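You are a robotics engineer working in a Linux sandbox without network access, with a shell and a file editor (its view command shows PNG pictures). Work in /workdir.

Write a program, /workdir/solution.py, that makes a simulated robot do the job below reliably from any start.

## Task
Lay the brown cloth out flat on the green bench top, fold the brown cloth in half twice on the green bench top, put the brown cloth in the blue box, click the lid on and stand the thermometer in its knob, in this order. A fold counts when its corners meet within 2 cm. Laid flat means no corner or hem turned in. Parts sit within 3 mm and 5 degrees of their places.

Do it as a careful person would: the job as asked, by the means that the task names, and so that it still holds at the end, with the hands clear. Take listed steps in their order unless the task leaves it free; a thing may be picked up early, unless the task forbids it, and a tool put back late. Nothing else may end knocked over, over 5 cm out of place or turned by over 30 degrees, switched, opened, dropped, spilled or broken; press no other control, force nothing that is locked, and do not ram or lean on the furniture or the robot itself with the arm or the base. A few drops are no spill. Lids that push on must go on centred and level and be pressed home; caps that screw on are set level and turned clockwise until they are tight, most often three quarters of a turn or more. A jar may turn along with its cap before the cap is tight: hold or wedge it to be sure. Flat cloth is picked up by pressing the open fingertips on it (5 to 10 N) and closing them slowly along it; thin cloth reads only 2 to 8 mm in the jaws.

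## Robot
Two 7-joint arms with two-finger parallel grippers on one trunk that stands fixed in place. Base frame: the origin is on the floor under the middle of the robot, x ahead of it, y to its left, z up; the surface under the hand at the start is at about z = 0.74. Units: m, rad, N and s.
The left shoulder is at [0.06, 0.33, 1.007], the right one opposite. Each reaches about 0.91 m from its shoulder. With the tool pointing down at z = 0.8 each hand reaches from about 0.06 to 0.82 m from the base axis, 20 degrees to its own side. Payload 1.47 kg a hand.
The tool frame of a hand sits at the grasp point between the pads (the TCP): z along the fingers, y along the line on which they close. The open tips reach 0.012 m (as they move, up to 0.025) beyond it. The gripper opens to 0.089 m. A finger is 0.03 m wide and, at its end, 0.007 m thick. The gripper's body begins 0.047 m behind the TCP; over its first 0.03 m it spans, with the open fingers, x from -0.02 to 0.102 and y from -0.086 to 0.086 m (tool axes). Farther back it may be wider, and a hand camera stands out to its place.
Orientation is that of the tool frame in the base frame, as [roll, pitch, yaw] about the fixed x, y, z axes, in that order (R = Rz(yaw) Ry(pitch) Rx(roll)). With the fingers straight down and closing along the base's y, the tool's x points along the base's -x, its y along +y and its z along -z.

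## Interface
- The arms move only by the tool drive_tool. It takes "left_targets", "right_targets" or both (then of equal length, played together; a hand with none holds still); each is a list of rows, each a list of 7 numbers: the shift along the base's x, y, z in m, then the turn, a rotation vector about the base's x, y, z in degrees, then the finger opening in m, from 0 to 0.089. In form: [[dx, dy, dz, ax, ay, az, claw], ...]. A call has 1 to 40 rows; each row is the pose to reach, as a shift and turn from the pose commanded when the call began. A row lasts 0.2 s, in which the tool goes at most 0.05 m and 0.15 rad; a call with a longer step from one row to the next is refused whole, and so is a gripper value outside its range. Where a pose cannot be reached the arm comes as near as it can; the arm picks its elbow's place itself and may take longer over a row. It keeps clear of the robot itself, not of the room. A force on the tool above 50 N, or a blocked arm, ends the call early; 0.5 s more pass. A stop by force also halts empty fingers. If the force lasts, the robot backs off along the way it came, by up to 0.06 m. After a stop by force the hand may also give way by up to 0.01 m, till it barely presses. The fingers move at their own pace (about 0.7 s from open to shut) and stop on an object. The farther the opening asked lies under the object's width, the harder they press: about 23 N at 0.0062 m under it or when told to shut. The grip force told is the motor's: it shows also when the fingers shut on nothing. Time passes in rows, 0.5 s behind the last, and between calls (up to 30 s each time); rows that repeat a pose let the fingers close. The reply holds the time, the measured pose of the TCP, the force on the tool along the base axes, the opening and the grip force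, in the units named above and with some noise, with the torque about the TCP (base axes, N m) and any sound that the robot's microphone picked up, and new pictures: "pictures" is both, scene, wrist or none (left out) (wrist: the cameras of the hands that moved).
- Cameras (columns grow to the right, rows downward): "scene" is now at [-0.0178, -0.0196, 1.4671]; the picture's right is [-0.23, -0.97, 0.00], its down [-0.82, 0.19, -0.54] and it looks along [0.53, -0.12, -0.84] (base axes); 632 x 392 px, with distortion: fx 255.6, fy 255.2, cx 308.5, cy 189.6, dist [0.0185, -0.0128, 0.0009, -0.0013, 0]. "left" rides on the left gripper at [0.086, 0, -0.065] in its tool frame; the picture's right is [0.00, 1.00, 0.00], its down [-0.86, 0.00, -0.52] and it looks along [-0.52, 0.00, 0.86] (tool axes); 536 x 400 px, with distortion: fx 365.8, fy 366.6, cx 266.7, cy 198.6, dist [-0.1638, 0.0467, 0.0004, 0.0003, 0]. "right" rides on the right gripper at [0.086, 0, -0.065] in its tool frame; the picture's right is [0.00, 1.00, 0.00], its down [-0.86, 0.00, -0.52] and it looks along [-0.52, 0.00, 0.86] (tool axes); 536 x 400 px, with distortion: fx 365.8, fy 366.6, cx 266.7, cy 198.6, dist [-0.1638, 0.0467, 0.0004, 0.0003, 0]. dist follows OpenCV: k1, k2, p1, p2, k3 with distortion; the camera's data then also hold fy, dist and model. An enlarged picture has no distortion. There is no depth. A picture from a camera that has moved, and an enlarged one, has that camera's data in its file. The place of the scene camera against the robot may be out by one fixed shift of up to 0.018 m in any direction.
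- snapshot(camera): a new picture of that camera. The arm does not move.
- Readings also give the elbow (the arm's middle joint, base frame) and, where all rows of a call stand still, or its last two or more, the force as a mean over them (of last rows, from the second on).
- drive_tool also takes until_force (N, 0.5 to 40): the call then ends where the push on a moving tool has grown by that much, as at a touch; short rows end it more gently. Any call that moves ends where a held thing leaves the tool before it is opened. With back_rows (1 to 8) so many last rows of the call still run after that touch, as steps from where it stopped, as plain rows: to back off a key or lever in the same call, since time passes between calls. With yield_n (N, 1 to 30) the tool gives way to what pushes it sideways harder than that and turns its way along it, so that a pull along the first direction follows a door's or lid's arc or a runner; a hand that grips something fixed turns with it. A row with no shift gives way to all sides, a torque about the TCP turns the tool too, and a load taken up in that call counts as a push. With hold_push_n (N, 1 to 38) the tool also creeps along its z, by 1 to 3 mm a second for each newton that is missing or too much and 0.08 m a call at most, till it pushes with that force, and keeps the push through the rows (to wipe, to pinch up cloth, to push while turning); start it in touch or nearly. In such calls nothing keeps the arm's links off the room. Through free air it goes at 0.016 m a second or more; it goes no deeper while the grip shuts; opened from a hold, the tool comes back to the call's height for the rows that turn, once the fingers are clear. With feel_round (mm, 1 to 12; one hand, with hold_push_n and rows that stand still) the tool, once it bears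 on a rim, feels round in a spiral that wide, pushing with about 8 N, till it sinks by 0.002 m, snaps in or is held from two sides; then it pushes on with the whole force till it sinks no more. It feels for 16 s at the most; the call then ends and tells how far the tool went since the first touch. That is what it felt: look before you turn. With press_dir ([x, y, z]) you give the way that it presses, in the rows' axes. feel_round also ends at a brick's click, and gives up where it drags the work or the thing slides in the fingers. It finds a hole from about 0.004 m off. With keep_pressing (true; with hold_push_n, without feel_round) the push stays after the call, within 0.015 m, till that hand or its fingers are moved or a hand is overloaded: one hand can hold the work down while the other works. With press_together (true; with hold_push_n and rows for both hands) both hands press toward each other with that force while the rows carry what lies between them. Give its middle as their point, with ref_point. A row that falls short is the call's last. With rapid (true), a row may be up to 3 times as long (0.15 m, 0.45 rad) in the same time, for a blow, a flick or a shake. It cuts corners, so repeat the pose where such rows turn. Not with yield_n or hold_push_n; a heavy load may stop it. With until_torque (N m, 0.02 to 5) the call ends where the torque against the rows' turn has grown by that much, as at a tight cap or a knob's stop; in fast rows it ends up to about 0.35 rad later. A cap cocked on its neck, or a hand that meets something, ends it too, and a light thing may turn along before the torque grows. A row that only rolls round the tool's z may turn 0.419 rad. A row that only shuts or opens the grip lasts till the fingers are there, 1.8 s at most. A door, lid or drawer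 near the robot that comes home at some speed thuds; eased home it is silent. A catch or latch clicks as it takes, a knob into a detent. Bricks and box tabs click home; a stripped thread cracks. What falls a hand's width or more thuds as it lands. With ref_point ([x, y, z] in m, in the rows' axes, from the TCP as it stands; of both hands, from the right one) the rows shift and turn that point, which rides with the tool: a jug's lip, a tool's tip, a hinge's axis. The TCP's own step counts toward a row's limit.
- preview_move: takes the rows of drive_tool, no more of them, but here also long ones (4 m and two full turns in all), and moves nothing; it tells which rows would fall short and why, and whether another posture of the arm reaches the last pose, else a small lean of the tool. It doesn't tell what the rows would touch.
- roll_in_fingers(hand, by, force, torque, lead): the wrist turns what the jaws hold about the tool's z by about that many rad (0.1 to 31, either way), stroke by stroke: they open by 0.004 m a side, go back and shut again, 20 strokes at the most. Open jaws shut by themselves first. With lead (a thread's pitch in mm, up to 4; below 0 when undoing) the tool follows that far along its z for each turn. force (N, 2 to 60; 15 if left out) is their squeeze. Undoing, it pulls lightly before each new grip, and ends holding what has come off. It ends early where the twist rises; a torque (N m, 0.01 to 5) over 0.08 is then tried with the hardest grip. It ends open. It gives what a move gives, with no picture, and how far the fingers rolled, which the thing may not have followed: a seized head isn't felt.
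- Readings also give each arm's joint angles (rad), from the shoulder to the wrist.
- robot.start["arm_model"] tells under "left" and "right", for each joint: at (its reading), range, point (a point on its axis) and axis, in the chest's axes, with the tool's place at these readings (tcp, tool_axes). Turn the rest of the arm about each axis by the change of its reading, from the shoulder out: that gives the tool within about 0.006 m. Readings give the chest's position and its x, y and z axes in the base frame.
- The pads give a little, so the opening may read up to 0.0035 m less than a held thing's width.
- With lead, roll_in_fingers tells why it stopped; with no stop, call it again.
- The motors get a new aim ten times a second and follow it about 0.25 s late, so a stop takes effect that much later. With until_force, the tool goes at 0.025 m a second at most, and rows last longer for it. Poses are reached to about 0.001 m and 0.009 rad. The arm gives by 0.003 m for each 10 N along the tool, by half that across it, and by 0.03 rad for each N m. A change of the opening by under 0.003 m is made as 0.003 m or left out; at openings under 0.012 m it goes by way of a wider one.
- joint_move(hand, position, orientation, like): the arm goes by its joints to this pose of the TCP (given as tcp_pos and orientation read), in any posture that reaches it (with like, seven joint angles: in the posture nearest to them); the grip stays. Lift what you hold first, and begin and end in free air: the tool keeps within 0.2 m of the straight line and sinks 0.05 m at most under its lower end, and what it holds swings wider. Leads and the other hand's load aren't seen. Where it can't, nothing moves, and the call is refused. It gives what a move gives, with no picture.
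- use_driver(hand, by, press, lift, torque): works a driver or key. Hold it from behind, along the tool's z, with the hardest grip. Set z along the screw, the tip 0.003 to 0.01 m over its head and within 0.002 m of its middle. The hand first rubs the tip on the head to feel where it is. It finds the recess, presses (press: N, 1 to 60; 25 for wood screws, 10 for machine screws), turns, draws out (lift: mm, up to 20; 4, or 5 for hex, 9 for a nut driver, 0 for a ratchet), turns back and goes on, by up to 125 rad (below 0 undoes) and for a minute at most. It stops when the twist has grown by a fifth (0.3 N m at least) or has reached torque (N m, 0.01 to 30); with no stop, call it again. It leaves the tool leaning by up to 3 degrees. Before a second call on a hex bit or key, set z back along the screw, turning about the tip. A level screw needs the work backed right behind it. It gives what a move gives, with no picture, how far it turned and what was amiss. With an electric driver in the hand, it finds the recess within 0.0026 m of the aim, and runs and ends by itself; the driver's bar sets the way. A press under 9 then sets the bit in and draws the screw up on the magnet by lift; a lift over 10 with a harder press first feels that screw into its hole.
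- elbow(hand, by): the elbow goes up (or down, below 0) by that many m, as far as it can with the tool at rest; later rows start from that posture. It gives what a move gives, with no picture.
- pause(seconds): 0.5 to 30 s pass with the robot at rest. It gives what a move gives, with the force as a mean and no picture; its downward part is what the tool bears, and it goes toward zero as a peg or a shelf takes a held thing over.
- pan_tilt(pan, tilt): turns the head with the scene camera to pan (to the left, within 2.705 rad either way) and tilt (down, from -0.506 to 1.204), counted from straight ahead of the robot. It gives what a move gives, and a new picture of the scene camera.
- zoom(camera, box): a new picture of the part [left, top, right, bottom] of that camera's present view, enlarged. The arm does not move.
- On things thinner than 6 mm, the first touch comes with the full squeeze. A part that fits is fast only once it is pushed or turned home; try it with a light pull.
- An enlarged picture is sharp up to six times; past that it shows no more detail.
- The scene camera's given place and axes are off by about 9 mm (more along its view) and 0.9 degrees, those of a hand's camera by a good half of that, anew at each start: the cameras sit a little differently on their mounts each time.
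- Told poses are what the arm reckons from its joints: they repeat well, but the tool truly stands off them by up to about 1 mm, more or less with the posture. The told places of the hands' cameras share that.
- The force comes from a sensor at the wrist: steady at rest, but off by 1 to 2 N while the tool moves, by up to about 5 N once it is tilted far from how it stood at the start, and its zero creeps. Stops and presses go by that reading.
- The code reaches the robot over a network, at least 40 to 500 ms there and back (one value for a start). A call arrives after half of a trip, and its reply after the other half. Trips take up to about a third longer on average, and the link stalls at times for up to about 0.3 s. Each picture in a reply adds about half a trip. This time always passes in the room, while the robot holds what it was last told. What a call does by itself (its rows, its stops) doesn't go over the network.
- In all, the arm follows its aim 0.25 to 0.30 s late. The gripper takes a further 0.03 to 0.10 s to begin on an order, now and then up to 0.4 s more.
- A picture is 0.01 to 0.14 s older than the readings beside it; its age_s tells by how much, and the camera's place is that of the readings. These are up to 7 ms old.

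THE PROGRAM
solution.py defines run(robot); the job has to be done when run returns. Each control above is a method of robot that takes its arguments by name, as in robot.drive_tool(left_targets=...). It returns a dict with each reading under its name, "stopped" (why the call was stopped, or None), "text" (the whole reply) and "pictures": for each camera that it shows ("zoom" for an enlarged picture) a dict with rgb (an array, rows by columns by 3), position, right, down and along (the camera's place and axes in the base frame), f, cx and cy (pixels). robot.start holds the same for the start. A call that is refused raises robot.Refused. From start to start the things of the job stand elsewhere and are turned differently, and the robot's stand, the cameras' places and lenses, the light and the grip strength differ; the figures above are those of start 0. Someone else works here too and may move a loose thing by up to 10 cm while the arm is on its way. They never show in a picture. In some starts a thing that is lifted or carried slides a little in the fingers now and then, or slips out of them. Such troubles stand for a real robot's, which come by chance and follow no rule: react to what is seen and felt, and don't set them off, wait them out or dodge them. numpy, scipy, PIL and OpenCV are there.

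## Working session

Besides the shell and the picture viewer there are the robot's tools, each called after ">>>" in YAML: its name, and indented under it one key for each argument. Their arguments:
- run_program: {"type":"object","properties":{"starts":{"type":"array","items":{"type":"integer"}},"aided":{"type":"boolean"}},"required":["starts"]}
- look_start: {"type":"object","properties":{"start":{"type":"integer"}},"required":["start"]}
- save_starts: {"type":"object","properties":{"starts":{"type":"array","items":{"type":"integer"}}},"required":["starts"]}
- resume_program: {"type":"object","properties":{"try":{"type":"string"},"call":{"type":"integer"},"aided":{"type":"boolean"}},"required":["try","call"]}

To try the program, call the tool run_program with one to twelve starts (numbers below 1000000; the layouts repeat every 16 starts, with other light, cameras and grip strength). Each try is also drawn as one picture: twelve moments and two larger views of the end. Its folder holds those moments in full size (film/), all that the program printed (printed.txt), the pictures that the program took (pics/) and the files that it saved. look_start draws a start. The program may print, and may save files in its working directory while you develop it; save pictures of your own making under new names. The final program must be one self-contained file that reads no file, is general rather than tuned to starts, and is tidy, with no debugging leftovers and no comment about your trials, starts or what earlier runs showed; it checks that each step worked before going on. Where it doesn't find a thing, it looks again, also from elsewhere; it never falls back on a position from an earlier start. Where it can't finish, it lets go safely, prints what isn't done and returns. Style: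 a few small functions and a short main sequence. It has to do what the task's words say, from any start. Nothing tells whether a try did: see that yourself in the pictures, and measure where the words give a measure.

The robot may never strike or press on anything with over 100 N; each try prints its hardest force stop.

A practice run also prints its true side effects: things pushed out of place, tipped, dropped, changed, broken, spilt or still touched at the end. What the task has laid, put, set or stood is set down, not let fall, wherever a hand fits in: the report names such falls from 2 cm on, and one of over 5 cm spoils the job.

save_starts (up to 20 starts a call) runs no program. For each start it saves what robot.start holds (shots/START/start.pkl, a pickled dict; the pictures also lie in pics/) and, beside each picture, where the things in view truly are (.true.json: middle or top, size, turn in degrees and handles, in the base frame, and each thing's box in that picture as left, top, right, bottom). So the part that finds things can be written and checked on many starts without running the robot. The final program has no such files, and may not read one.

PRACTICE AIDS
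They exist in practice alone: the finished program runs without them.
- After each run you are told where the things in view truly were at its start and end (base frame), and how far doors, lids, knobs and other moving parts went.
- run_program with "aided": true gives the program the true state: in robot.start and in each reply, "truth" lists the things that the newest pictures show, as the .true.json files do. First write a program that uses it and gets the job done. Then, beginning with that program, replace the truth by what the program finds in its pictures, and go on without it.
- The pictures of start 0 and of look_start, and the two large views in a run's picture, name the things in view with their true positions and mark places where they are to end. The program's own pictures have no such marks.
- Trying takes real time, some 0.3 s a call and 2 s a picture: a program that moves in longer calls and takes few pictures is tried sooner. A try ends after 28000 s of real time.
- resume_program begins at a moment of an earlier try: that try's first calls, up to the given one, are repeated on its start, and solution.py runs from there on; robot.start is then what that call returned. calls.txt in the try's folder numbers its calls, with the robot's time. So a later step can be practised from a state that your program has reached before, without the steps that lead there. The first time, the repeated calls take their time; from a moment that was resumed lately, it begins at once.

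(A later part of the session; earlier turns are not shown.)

View /workdir/pics/m0.png

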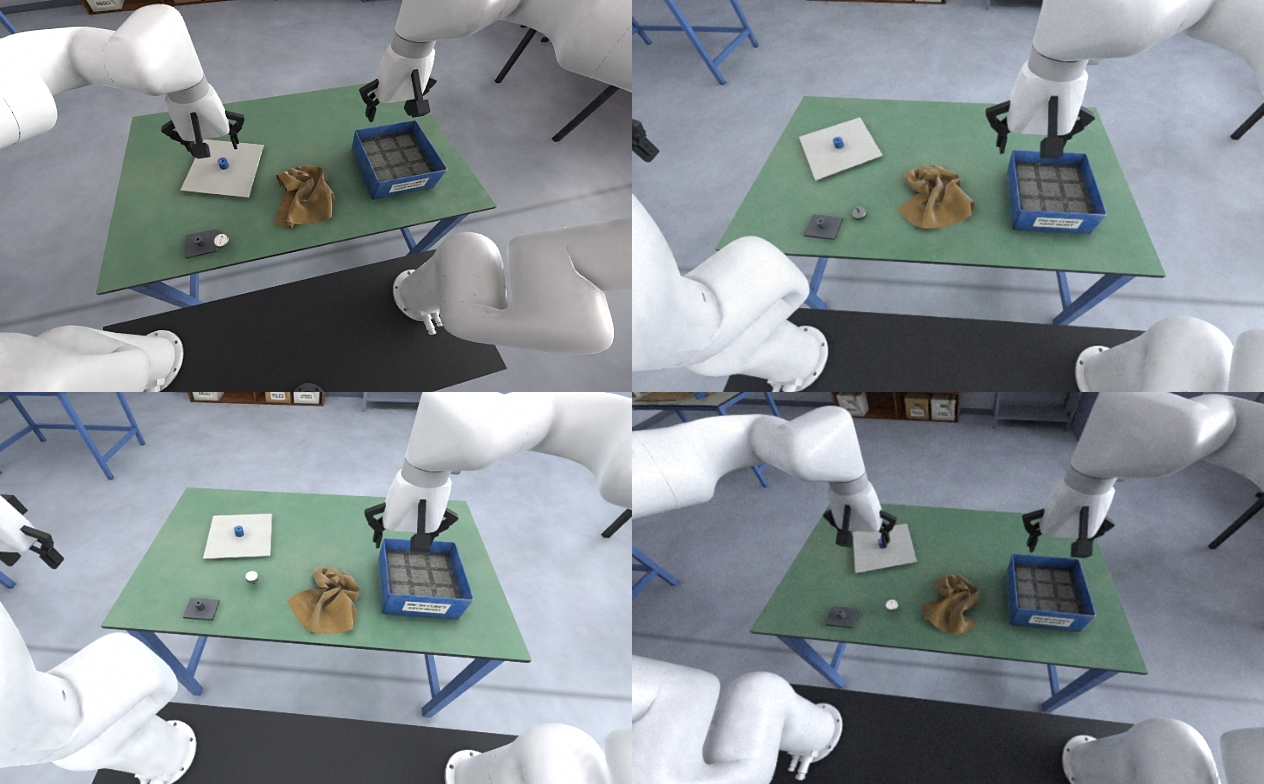

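View /workdir/pics/m1.png

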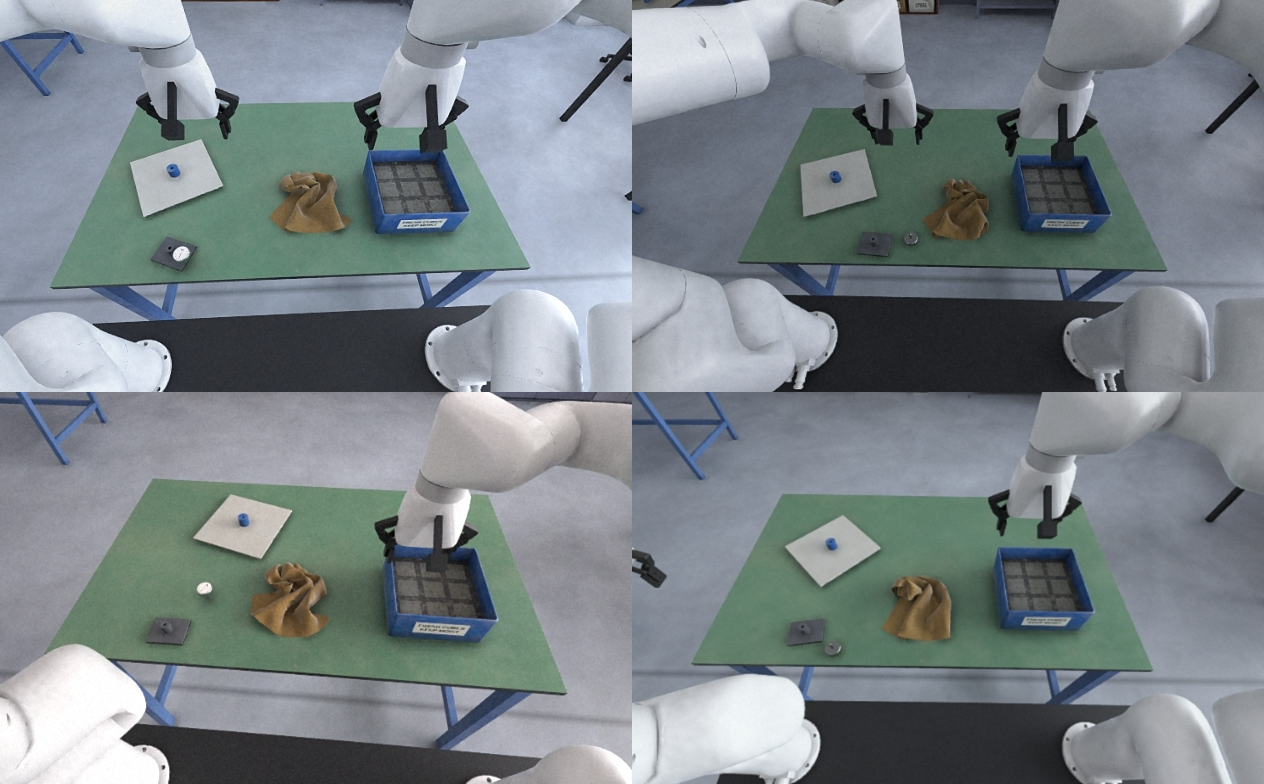

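View /workdir/pics/m2.png

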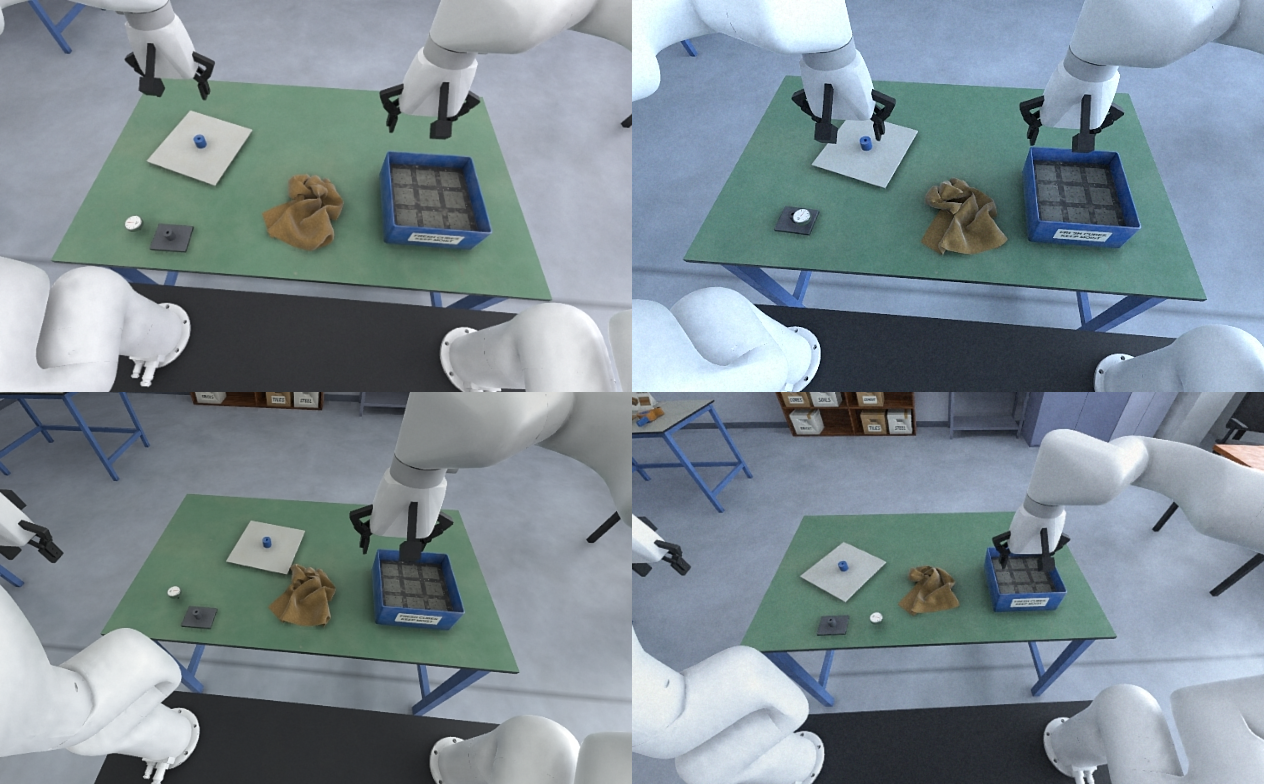

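View /workdir/pics/m3.png

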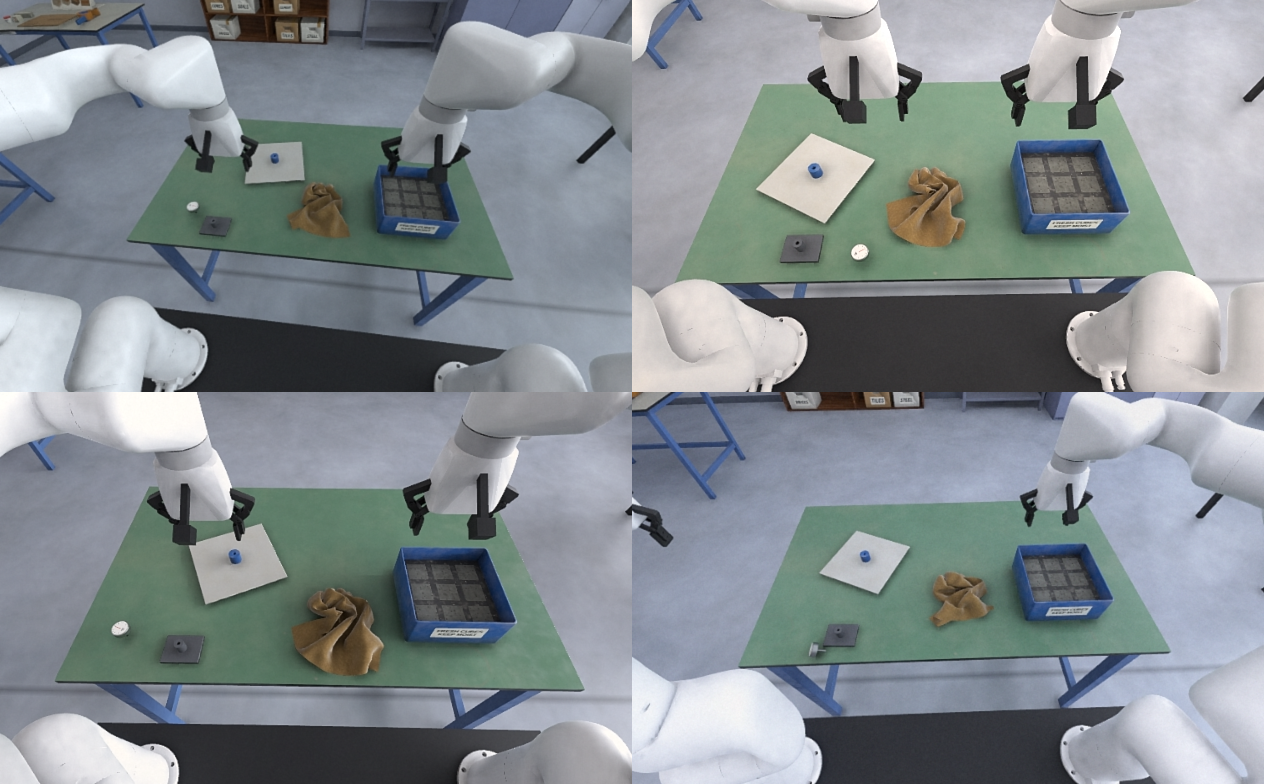

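```bash
cd /workdir; cat > solution.py <<'EOF'
import numpy as np, time, cv2
from scipy.spatial.transform import Rotation as Rot

def pose(r,h):
    return np.array(r[h+'_tcp_pos'],float), Rot.from_euler('xyz',r[h+'_orientation'])
def rows_to(p0,R0,p1,R1,g,step=0.045,ang=0.14):
    rv=(R1*R0.inv()).as_rotvec()
    n=int(max(1,np.ceil(np.linalg.norm(p1-p0)/step),np.ceil(np.linalg.norm(rv)/ang)))
    return [list((p1-p0)*k/n)+list(np.degrees(rv)*k/n)+[g] for k in range(1,n+1)]
DOWN=Rot.from_euler('xyz',[np.pi,0,np.pi])
def run(robot):
    r=robot.start
    print([k for k in r]); print(dir(robot))
    T={t['name']:t for t in r['truth'] } if isinstance(r['truth'],list) else r['truth']
    print(r['truth'])
    def go(h,p,R,g=0.089,**k):
        nonlocal r
        p0,R0=pose(r,h)
        t=time.time()
        r=robot.drive_tool(**{h+'_targets':rows_to(p0,R0,np.array(p),R,g)},**k)
        print(r['text'],'real',time.time()-t)
    def zoomat(cam,pic,P,half):
        d=np.array(P)-pic['position']; z=d@pic['along']
        u=pic['cx']+pic['f']*(d@pic['right'])/z; v=pic['cy']+pic['f']*(d@pic['down'])/z
        t=time.time()
        q=robot.zoom(camera=cam,box=[int(u-half*1.33),int(v-half),int(u+half*1.33),int(v+half)])
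        z=q['pictures']['zoom']; print({a:(b.shape if a=='rgb' else b) for a,b in z.items()},time.time()-t)
    sc=r['pictures']['scene']
    zoomat('scene',sc,T['thermometer']['centre'],33)
    zoomat('scene',sc,T['brown cloth']['centre'],50)
    zoomat('scene',sc,T['blue box']['centre'],60)
    th=np.array(T['thermometer']['centre'])
    go('left',th+[-0.03,0,0.12],DOWN,pictures='wrist')
    zoomat('left',r['pictures']['left'],th,80)
    lid=np.array(T['white lid']['centre'])
    go('left',lid+[-0.05,0,0.15],DOWN,pictures='wrist')
    zoomat('left',r['pictures']['left'],lid,60)
    go('left',lid+[-0.24,0,0.09],Rot.from_euler('y',-35,degrees=True)*DOWN,pictures='wrist')
    c=np.array(T['brown cloth']['centre'])
    go('left',[0.45,0.35,1.0],DOWN)
    go('right',c+[-0.07,0,0.2],DOWN,pictures='both')
    b=np.array(T['blue box']['centre'])
    go('right',b+[-0.07,0,0.2],DOWN,pictures='wrist')
EOF
```

```text
(no output)
```

>>> run_program:
  starts: [0,1,15]
  aided: true

```text
start 0: the program ran to its end; ended at 18 s after 11 calls; force stops 0; side effects: none; picture: runs/002_start0/film.png
truly, at the start (base frame, m): brown cloth middle [0.44, -0.105, 0.758], its own corners [[0.477, -0.031, 0.741], [0.545, -0.1, 0.742], [0.331, -0.171, 0.741], [0.345, 0.009, 0.742]], 33% lying open; green bench top top [0.6, -0.1, 0.74], turned -90.0 degrees; blue box top [0.47, -0.425, 0.798], turned -90.0 degrees; thermometer middle [0.311, 0.16, 0.76], turned 68.0 degrees; white lid middle [0.599, 0.144, 0.76], turned 70.0 degrees; blue box middle [0.47, -0.425, 0.791], turned -90.0 degrees; thermometer stand middle [0.33, 0.225, 0.758], turned -90.0 degrees
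truly, at the end (base frame, m): brown cloth middle [0.44, -0.105, 0.758], its own corners [[0.477, -0.031, 0.741], [0.545, -0.1, 0.742], [0.331, -0.171, 0.741], [0.345, 0.009, 0.742]], 33% lying open; green bench top top [0.6, -0.1, 0.74], turned -90.0 degrees; blue box top [0.47, -0.425, 0.798], turned -90.0 degrees; thermometer middle [0.311, 0.16, 0.76], turned 68.0 degrees; white lid middle [0.599, 0.144, 0.76], turned 70.0 degrees; blue box middle [0.47, -0.425, 0.791], turned -90.0 degrees; thermometer stand middle [0.33, 0.225, 0.758], turned -90.0 degrees
tion: [-3.14, 0.004, 3.14]
left_contact_force: [0.0, -0.3, 0.1]
left_torque: [0.05, 0.0, -0.01]
left_grip_width: 0.0889
left_gripper_force: 0.0
left_joint angles: [0.672, -0.368, -0.639, 2.236, -0.229, 1.211, -2.995]
left_elbow: [0.0279, 0.396, 1.296]
right_tcp_pos: [0.423, -0.3153, 1.0534]
right_orientation: [-3.141, 0.0, 3.141]
right_contact_force: [-0.2, 0.0, 0.0]
right_torque: [0.0, -0.05, -0.01]
right_grip_width: 0.0889
right_gripper_force: 0.1
right_joint angles: [1.07, -0.613, -0.777, 2.157, -0.417, 1.457, -2.698]
right_elbow: [0.0261, -0.4692, 1.268]
left joints allow a turn about the tool's z of: [0.873, -6.283]
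chest position: [-0.0001, -0.0001, 1.0071]
chest axes: [[1.0, 0.0, 0.0], [0.0, 1.0, 0.0], [0.0, 0.0, 1.0]]
head pan, tilt: [-0.229, 0.998] real 2.292128562927246
time_s: 14.0
left_tcp_pos: [0.4493, 0.3507, 1.0]
left_orientation: [-3.14, 0.004, 3.14]
left_contact_force: [0.1, 0.1, 0.3]
left_torque: [-0.01, 0.01, 0.0]
left_grip_width: 0.0889
left_gripper_force: 0.0
left_joint angles: [0.67, -0.372, -0.637, 2.239, -0.23, 1.211, -2.995]
left_elbow: [0.0269, 0.3961, 1.295]
right_tcp_pos: [0.3709, -0.1049, 0.9592]
right_orientation: [3.14, 0.0, 3.141]
right_contact_force: [0.1, 0.1, -0.1]
right_torque: [-0.01, 0.0, 0.0]
right_grip_width: 0.0889
right_gripper_force: 0.1
right_joint angles: [1.258, -0.335, -0.583, 2.347, -0.206, 1.086, -2.342]
right_elbow: [0.0711, -0.3911, 1.2979]
right joints allow a turn about the tool's z of: [5.585, -1.396]
chest position: [-0.0001, -0.0001, 1.0071]
chest axes: [[1.0, 0.0, 0.0], [0.0, 1.0, 0.0], [0.0, 0.0, 1.0]]
head pan, tilt: [-0.229, 0.998] real 3.735700845718384
time_s: 17.4
left_tcp_pos: [0.4493, 0.3505, 1.0001]
left_orientation: [-3.14, 0.004, 3.14]
left_contact_force: [-0.1, -0.1, 0.1]
left_torque: [0.02, -0.01, 0.0]
left_grip_width: 0.0889
left_gripper_force: 0.1
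left_joint angles: [0.67, -0.37, -0.637, 2.239, -0.23, 1.211, -2.993]
left_elbow: [0.0269, 0.3961, 1.295]
right_tcp_pos: [0.3997, -0.4242, 0.9896]
right_orientation: [-3.141, 0.0, 3.141]
right_contact_force: [-0.2, 0.1, 0.2]
right_torque: [0.0, -0.04, 0.01]
right_grip_width: 0.0889
right_gripper_force: 0.1
right_joint angles: [0.892, -0.766, -0.915, 2.339, -0.595, 1.374, -2.869]
right_elbow: [-0.0208, -0.4961, 1.2401]
right joints allow a turn about the tool's z of: [6.283, -0.698]
chest position: [-0.0001, -0.0001, 1.0071]
chest axes: [[1.0, 0.0, 0.0], [0.0, 1.0, 0.0], [0.0, 0.0, 1.0]]
head pan, tilt: [-0.229, 0.998] real 3.1661908626556396

start 1: the program ran to its end; ended at 18 s after 11 calls; force stops 0; side effects: none; picture: runs/002_start1/film.png
truly, at the start (base frame, m): brown cloth middle [0.533, 0.068, 0.755], its own corners [[0.577, 0.116, 0.741], [0.644, 0.084, 0.744], [0.451, -0.044, 0.741], [0.462, 0.175, 0.742]], 37% lying open; green bench top top [0.65, 0.05, 0.74], turned -90.0 degrees; blue box top [0.52, -0.275, 0.798], turned -90.0 degrees; thermometer middle [0.434, 0.282, 0.76], turned -84.0 degrees; white lid middle [0.706, 0.415, 0.76], turned -58.0 degrees; blue box middle [0.52, -0.275, 0.791], turned -90.0 degrees; thermometer stand middle [0.386, 0.375, 0.758], turned -94.0 degrees
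truly, at the end (base frame, m): brown cloth middle [0.533, 0.068, 0.755], its own corners [[0.577, 0.116, 0.741], [0.644, 0.084, 0.744], [0.451, -0.044, 0.741], [0.462, 0.175, 0.742]], 37% lying open; green bench top top [0.65, 0.05, 0.74], turned -90.0 degrees; blue box top [0.52, -0.275, 0.798], turned -90.0 degrees; thermometer middle [0.434, 0.282, 0.76], turned -84.0 degrees; white lid middle [0.706, 0.415, 0.76], turned -58.0 degrees; blue box middle [0.52, -0.275, 0.791], turned -90.0 degrees; thermometer stand middle [0.386, 0.375, 0.758], turned -94.0 degrees
tation: [3.133, 0.0, -3.142]
left_contact_force: [-0.1, 0.2, -0.1]
left_torque: [-0.02, -0.02, 0.0]
left_grip_width: 0.0887
left_gripper_force: 0.1
left_joint angles: [-1.243, -0.599, 0.979, 2.217, 0.496, 1.318, 2.655]
left_elbow: [0.056, 0.182, 1.2649]
right_tcp_pos: [0.3724, -0.122, 1.1081]
right_orientation: [3.141, 0.0, 3.14]
right_contact_force: [0.1, 0.0, 0.1]
right_torque: [-0.01, 0.02, -0.01]
right_grip_width: 0.0887
right_gripper_force: 0.1
right_joint angles: [1.026, -0.365, -0.347, 1.974, -0.122, 1.511, -2.435]
right_elbow: [0.045, -0.3889, 1.298]
left joints allow a turn about the tool's z of: [6.109, -0.873]
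chest position: [-0.0003, -0.0001, 1.007]
chest axes: [[1.0, 0.0, 0.0], [0.0, 1.0, 0.0], [0.0, 0.0, 1.0]]
head pan, tilt: [0.052, 0.908] real 1.7287261486053467
time_s: 15.0
left_tcp_pos: [0.4495, 0.35, 1.0004]
left_orientation: [3.142, 0.0, 3.141]
left_contact_force: [-0.1, 0.0, 0.1]
left_torque: [-0.01, -0.01, 0.0]
left_grip_width: 0.0887
left_gripper_force: 0.1
left_joint angles: [-1.244, -0.593, 0.981, 2.213, 0.501, 1.319, 2.655]
left_elbow: [0.056, 0.1839, 1.2658]
right_tcp_pos: [0.4633, 0.0678, 0.956]
right_orientation: [3.141, 0.002, -3.141]
right_contact_force: [-0.1, 0.1, -0.1]
right_torque: [-0.02, -0.01, 0.0]
right_grip_width: 0.0887
right_gripper_force: 0.1
right_joint angles: [1.028, 0.344, -0.293, 1.644, 0.105, 1.168, -2.431]
right_elbow: [0.148, -0.2129, 1.266]
right joints allow a turn about the tool's z of: [5.934, -0.698]
chest position: [-0.0003, -0.0001, 1.007]
chest axes: [[1.0, 0.0, 0.0], [0.0, 1.0, 0.0], [0.0, 0.0, 1.0]]
head pan, tilt: [0.052, 0.908] real 3.656611680984497
time_s: 18.2
left_tcp_pos: [0.4494, 0.3499, 1.0005]
left_orientation: [3.142, 0.0, 3.141]
left_contact_force: [-0.2, 0.0, 0.1]
left_torque: [0.01, -0.03, 0.0]
left_grip_width: 0.0887
left_gripper_force: 0.0
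left_joint angles: [-1.244, -0.593, 0.981, 2.213, 0.501, 1.319, 2.655]
left_elbow: [0.056, 0.1839, 1.2658]
right_tcp_pos: [0.4506, -0.2738, 0.9901]
right_orientation: [3.141, 0.0, -3.141]
right_contact_force: [0.0, 0.1, 0.0]
right_torque: [-0.03, 0.01, 0.0]
right_grip_width: 0.0887
right_gripper_force: 0.0
right_joint angles: [0.799, -0.323, -0.59, 2.244, -0.194, 1.176, -2.833]
right_elbow: [0.0452, -0.3869, 1.299]
right joints allow a turn about the tool's z of: [6.109, -1.047]
chest position: [-0.0004, -0.0002, 1.007]
chest axes: [[1.0, 0.0, 0.0001], [0.0, 1.0, 0.0], [-0.0001, 0.0, 1.0]]
head pan, tilt: [0.052, 0.908] real 2.9416587352752686

start 15: the program ran to its end; ended at 18 s after 11 calls; force stops 0; side effects: none; picture: runs/002_start15/film.png
truly, at the start (base frame, m): brown cloth middle [0.506, -0.069, 0.756], its own corners [[0.539, -0.022, 0.741], [0.604, -0.048, 0.746], [0.454, -0.176, 0.741], [0.43, 0.028, 0.742]], 26% lying open; green bench top top [0.65, -0.05, 0.74], turned -90.0 degrees; blue box top [0.52, -0.375, 0.798], turned -90.0 degrees; thermometer middle [0.334, 0.334, 0.752], turned 69.0 degrees; white lid middle [0.672, 0.248, 0.76], turned 156.0 degrees; blue box middle [0.52, -0.375, 0.791], turned -90.0 degrees
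truly, at the end (base frame, m): brown cloth middle [0.506, -0.069, 0.756], its own corners [[0.539, -0.022, 0.741], [0.604, -0.048, 0.746], [0.454, -0.176, 0.741], [0.43, 0.028, 0.742]], 26% lying open; green bench top top [0.65, -0.05, 0.74], turned -90.0 degrees; blue box top [0.52, -0.375, 0.798], turned -90.0 degrees; thermometer middle [0.334, 0.334, 0.752], turned 69.0 degrees; white lid middle [0.672, 0.248, 0.76], turned 156.0 degrees; blue box middle [0.52, -0.375, 0.791], turned -90.0 degrees; thermometer stand middle [0.382, 0.283, 0.758], turned -93.0 degrees
ntact_force: [-0.1, 0.2, 0.2]
left_torque: [-0.02, 0.02, 0.0]
left_grip_width: 0.0889
left_gripper_force: 0.0
left_joint angles: [-0.998, -0.443, 0.815, 2.231, 0.337, 1.243, 2.796]
left_elbow: [0.041, 0.2308, 1.2869]
right_tcp_pos: [0.5578, -0.2926, 1.0078]
right_orientation: [-3.141, 0.0, 3.14]
right_contact_force: [-0.4, 0.1, 0.5]
right_torque: [-0.01, -0.06, 0.01]
right_grip_width: 0.0889
right_gripper_force: 0.0
right_joint angles: [1.95, -0.712, -1.48, 1.787, -0.714, 1.464, -2.552]
right_elbow: [0.1781, -0.4848, 1.232]
left joints allow a turn about the tool's z of: [6.109, -0.873]
chest position: [-0.0001, 0.0003, 1.007]
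chest axes: [[1.0, 0.0001, 0.0001], [-0.0001, 1.0, -0.0001], [-0.0001, 0.0001, 1.0]]
head pan, tilt: [-0.033, 0.916] real 1.9535458087921143
time_s: 15.0
left_tcp_pos: [0.4498, 0.3501, 1.0001]
left_orientation: [3.142, 0.002, 3.14]
left_contact_force: [0.1, -0.1, 0.2]
left_torque: [0.02, 0.03, 0.0]
left_grip_width: 0.0889
left_gripper_force: 0.0
left_joint angles: [-0.997, -0.443, 0.813, 2.231, 0.337, 1.243, 2.796]
left_elbow: [0.042, 0.2311, 1.2871]
right_tcp_pos: [0.4363, -0.07, 0.9554]
right_orientation: [-3.138, 0.0, 3.138]
right_contact_force: [0.5, -0.6, 0.0]
right_torque: [0.08, 0.05, 0.02]
right_grip_width: 0.0889
right_gripper_force: 0.1
right_joint angles: [2.239, -0.541, -1.436, 2.072, -0.578, 1.215, -2.087]
right_elbow: [0.1912, -0.412, 1.2619]
right joints allow a turn about the tool's z of: [5.411, -1.222]
chest position: [-0.0, 0.0001, 1.007]
chest axes: [[1.0, 0.0, 0.0], [0.0, 1.0, 0.0001], [0.0, -0.0001, 1.0]]
head pan, tilt: [-0.033, 0.916] real 3.255723476409912
time_s: 17.5
left_tcp_pos: [0.4498, 0.3503, 1.0001]
left_orientation: [-3.14, 0.002, 3.142]
left_contact_force: [0.2, -0.2, 0.3]
left_torque: [0.03, 0.04, 0.01]
left_grip_width: 0.0889
left_gripper_force: 0.1
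left_joint angles: [-0.997, -0.442, 0.813, 2.229, 0.337, 1.243, 2.796]
left_elbow: [0.042, 0.2311, 1.2871]
right_tcp_pos: [0.4494, -0.3736, 0.9917]
right_orientation: [3.135, 0.003, -3.138]
right_contact_force: [-0.1, 0.2, 0.1]
right_torque: [-0.02, -0.01, 0.01]
right_grip_width: 0.0889
right_gripper_force: 0.1
right_joint angles: [1.407, -0.972, -1.098, 2.187, -0.822, 1.545, -2.55]
right_elbow: [0.0691, -0.5631, 1.192]
right joints allow a turn about the tool's z of: [6.283, -0.698]
chest position: [-0.0, 0.0003, 1.007]
chest axes: [[1.0, -0.0001, 0.0], [0.0001, 1.0, -0.0001], [0.0, 0.0001, 1.0]]
head pan, tilt: [-0.033, 0.916] real 2.703464984893799
```

```bash
cd /workdir; ls -R runs/002_start0; cat runs/002_start0/calls.txt; head -c 5000 runs/002_start0/printed.txt; cat > mont.py <<'EOF'
import sys,glob
from PIL import Image, ImageDraw
def mont(files,out,cols=3,w=536):
    ims=[Image.open(f).convert('RGB') for f in files]
    ims=[i.resize((w,int(i.height*w/i.width))) for i in ims]
    h=max(i.height for i in ims)
    rows=(len(ims)+cols-1)//cols
    M=Image.new('RGB',(w*cols,h*rows))
    for k,i in enumerate(ims):
        ImageDraw.Draw(i).text((3,3),'/'.join(files[k].split('/')[-3:]).replace('/pics','').replace('.png',''),fill=(255,255,0))
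        M.paste(i,((k%cols)*w,(k//cols)*h))
    M.save(out)
if __name__=='__main__':
    mont(sys.argv[4:],sys.argv[1],int(sys.argv[2]),int(sys.argv[3]))
EOF
for s in 0 1 15; do python3 mont.py pics/a$s.png 4 450 $(ls runs/002_start$s/pics/*.png | grep -v 000_); done
```

```text
runs/002_start0:
calls.txt
film
film.png
pics
printed.txt
solution.py

runs/002_start0/film:
00_0s.png
01_0s.png
02_5s.png
03_5s.png
04_5s.png
05_11s.png
06_11s.png
07_14s.png
08_14s.png
09_14s.png
10_18s.png
11_18s.png

runs/002_start0/pics:
000_left.json
000_left.png
000_right.json
000_right.png
000_scene.json
000_scene.png
001_zoom.json
001_zoom.png
002_zoom.json
002_zoom.png
003_zoom.json
003_zoom.png
004_left.json
004_left.png
005_zoom.json
005_zoom.png
006_left.json
006_left.png
008_zoom.json
008_zoom.png
009_left.json
009_left.png
012_right.json
012_right.png
012_scene.json
012_scene.png
013_right.json
013_right.png
1 0.2 s zoom
2 0.5 s zoom
3 0.8 s zoom
4 2.7 s drive_tool
5 3.0 s zoom
6 5.4 s drive_tool
7 5.7 s zoom
8 8.3 s drive_tool
9 11.3 s drive_tool
10 14.0 s drive_tool
11 17.4 s drive_tool
['stopped', 'text', 'time_s', 'left_tcp_pos', 'left_orientation', 'left_contact_force', 'left_torque', 'left_grip_width', 'left_gripper_force', 'left_joint angles', 'left_elbow', 'right_tcp_pos', 'right_orientation', 'right_contact_force', 'right_torque', 'right_grip_width', 'right_gripper_force', 'right_joint angles', 'right_elbow', 'chest position', 'chest axes', 'head pan, tilt', 'truth', 'pictures', 'arm_model']
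['Refused', '__class__', '__delattr__', '__dict__', '__dir__', '__doc__', '__eq__', '__firstlineno__', '__format__', '__ge__', '__getattr__', '__getattribute__', '__getstate__', '__gt__', '__hash__', '__init__', '__init_subclass__', '__le__', '__lt__', '__module__', '__ne__', '__new__', '__reduce__', '__reduce_ex__', '__repr__', '__setattr__', '__sizeof__', '__static_attributes__', '__str__', '__subclasshook__', '__weakref__', '_answer', '_n', 'start']
[{'name': 'brown cloth', 'centre': [0.44, -0.105, 0.758], 'corners': [[0.54, -0.074, 0.744], [0.345, 0.009, 0.742], [0.323, -0.166, 0.75], [0.497, -0.181, 0.773]], 'top_z': 0.8, 'own_corners': [[0.477, -0.031, 0.741], [0.545, -0.1, 0.742], [0.331, -0.171, 0.741], [0.345, 0.009, 0.742]], 'lies_open': 0.33}, {'name': 'green bench top', 'top': [0.6, -0.1, 0.74], 'size': [1.18, 0.68], 'yaw': -90.0}, {'name': 'blue box', 'top': [0.47, -0.425, 0.798], 'size': [0.212, 0.212], 'yaw': -90.0}, {'name': 'thermometer', 'centre': [0.311, 0.16, 0.76], 'size': [0.04, 0.04, 0.04], 'yaw': 68.0, 'tilt': 0, 'foot_top_z': [0.74, 0.78]}, {'name': 'white lid', 'centre': [0.599, 0.144, 0.76], 'size': [0.23, 0.23, 0.04], 'yaw': 70.0, 'tilt': 0, 'foot_top_z': [0.74, 0.78]}, {'name': 'blue box', 'centre': [0.47, -0.425, 0.791], 'size': [0.224, 0.224, 0.102], 'yaw': -90.0, 'tilt': 0, 'foot_top_z': [0.74, 0.842]}, {'name': 'thermometer stand', 'centre': [0.33, 0.225, 0.758], 'size': [0.09, 0.07, 0.036], 'yaw': -90.0, 'tilt': 0, 'foot_top_z': [0.74, 0.776]}]
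{'position': array([-0.0178, -0.0196,  1.4671]), 'right': array([-0.2269, -0.9739,  0.    ]), 'down': array([-0.8184,  0.1907, -0.5421]), 'along': array([ 0.528 , -0.123 , -0.8403]), 'f': 1509.1, 'cx': 820.8, 'cy': -102.3, 'age_s': 0.027, 'rgb': (389, 632, 3)} 1.5154402256011963
{'position': array([-0.0178, -0.0196,  1.4671]), 'right': array([-0.2269, -0.9739,  0.    ]), 'down': array([-0.8184,  0.1907, -0.5421]), 'along': array([ 0.528 , -0.123 , -0.8403]), 'f': 994.7, 'cx': 342.9, 'cy': 204.7, 'age_s': 0.027, 'rgb': (389, 632, 3)} 1.303905725479126
{'position': array([-0.0178, -0.0196,  1.4671]), 'right': array([-0.2269, -0.9739,  0.    ]), 'down': array([-0.8184,  0.1907, -0.5421]), 'along': array([ 0.528 , -0.123 , -0.8403]), 'f': 829.0, 'cx': 49.1, 'cy': 300.3, 'age_s': 0.024, 'rgb': (389, 632, 3)} 0.9865353107452393
time_s: 2.7
left_tcp_pos: [0.2808, 0.1605, 0.8801]
left_orientation: [-3.142, 0.002, -3.142]
left_contact_force: [0.0, 0.0, 0.0]
left_torque: [0.01, 0.01, 0.0]
left_grip_width: 0.0889
left_gripper_force: 0.1
left_joint angles: [0.557, -0.569, 0.105, 2.819, 0.07, 0.888, -2.541]
left_elbow: [-0.0391, 0.3851, 1.282]
right_tcp_pos: [0.423, -0.3154, 1.0534]
right_orientation: [-3.141, 0.0, 3.141]
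right_contact_force: [0.0, -0.1, -0.2]
right_torque: [0.01, 0.01, 0.0]
right_grip_width: 0.0889
right_gripper_force: 0.2
right_joint angles: [1.072, -0.613, -0.778, 2.157, -0.417, 1.459, -2.698]
right_elbow: [0.0261, -0.4692, 1.268]
left joints allow a turn about the tool's z of: [1.396, -6.283]
chest position: [-0.0002, -0.0001, 1.0071]
chest axes: [[1.0, 0.0, 0.0001], [0.0, 1.0, 0.0], [-0.0001, 0.0, 1.0]]
head pan, tilt: [-0.229, 0.998] real 2.5207772254943848
{'position': array([0.1955, 0.1603, 0.9457]), 'right': array([ 5.e-04,  1.e+00, -3.e-04]), 'down': array([ 8.556e-01, -2.000e-04,  5.177e-01]), 'along': array([ 5.177e-01, -4.000e-04, -8.556e-01]), 'f': 886.1, 'cx': 271.0, 'cy': 186.8, 'age_s': 0.026, 'rgb': (396, 536, 3)} 0.9087402820587158
time_s: 5.4
left_tcp_pos: [0.55, 0.1441, 0.91]
left_orientation: [3.14, -0.002, -3.14]
left_contact_force: [0.1, 0.1, 0.3]
left_torque: [-0.01, 0.02, 0.0]
left_grip_width: 0.0889
left_gripper_force: 0.2
left_joint angles: [0.405, 0.236, -0.045, 1.915, 0.012, 0.993, -2.787]
left_elbow: [0.171, 0.2851, 1.2801]
right_tcp_pos: [0.423, -0.3153, 1.0534]
right_orientation: [-3.141, 0.0, 3.141]
right_contact_force: [0.1, -0.1, -0.1]
right_torque: [0.01, 0.0, 0.0]
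right_grip_width: 0.0889
right_gripper_force: 0.1
right_joint angles: [1.07, -0.613, -0.777, 2.157, -0.417, 1.457, -2.698]
right_elbow: [0.0261, -0.4692, 1.268]
left joints allow a turn about the tool's z of: [0.349, -6.283]
chest position: [-0.0001, -0.0001, 1.0071]
chest axes: [[1.0, -0.0001, 0.0], [0.0001, 1.0, 0.0], [0.0, 0.0, 1.0]]
head pan, tilt: [-0.229, 0.998] real 2.7288360595703125
{'position': array([0.464 , 0.1435, 0.9756]), 'right': array([3.e-04, 1.e+00, 3.e-04]), 'down': array([ 8.559e-01, -5.000e-04,  5.172e-01]), 'along': array([ 5.172e-01,  1.000e-04, -8.559e-01]), 'f': 1193.8, 'cx': 268.6, 'cy': 179.7,
```

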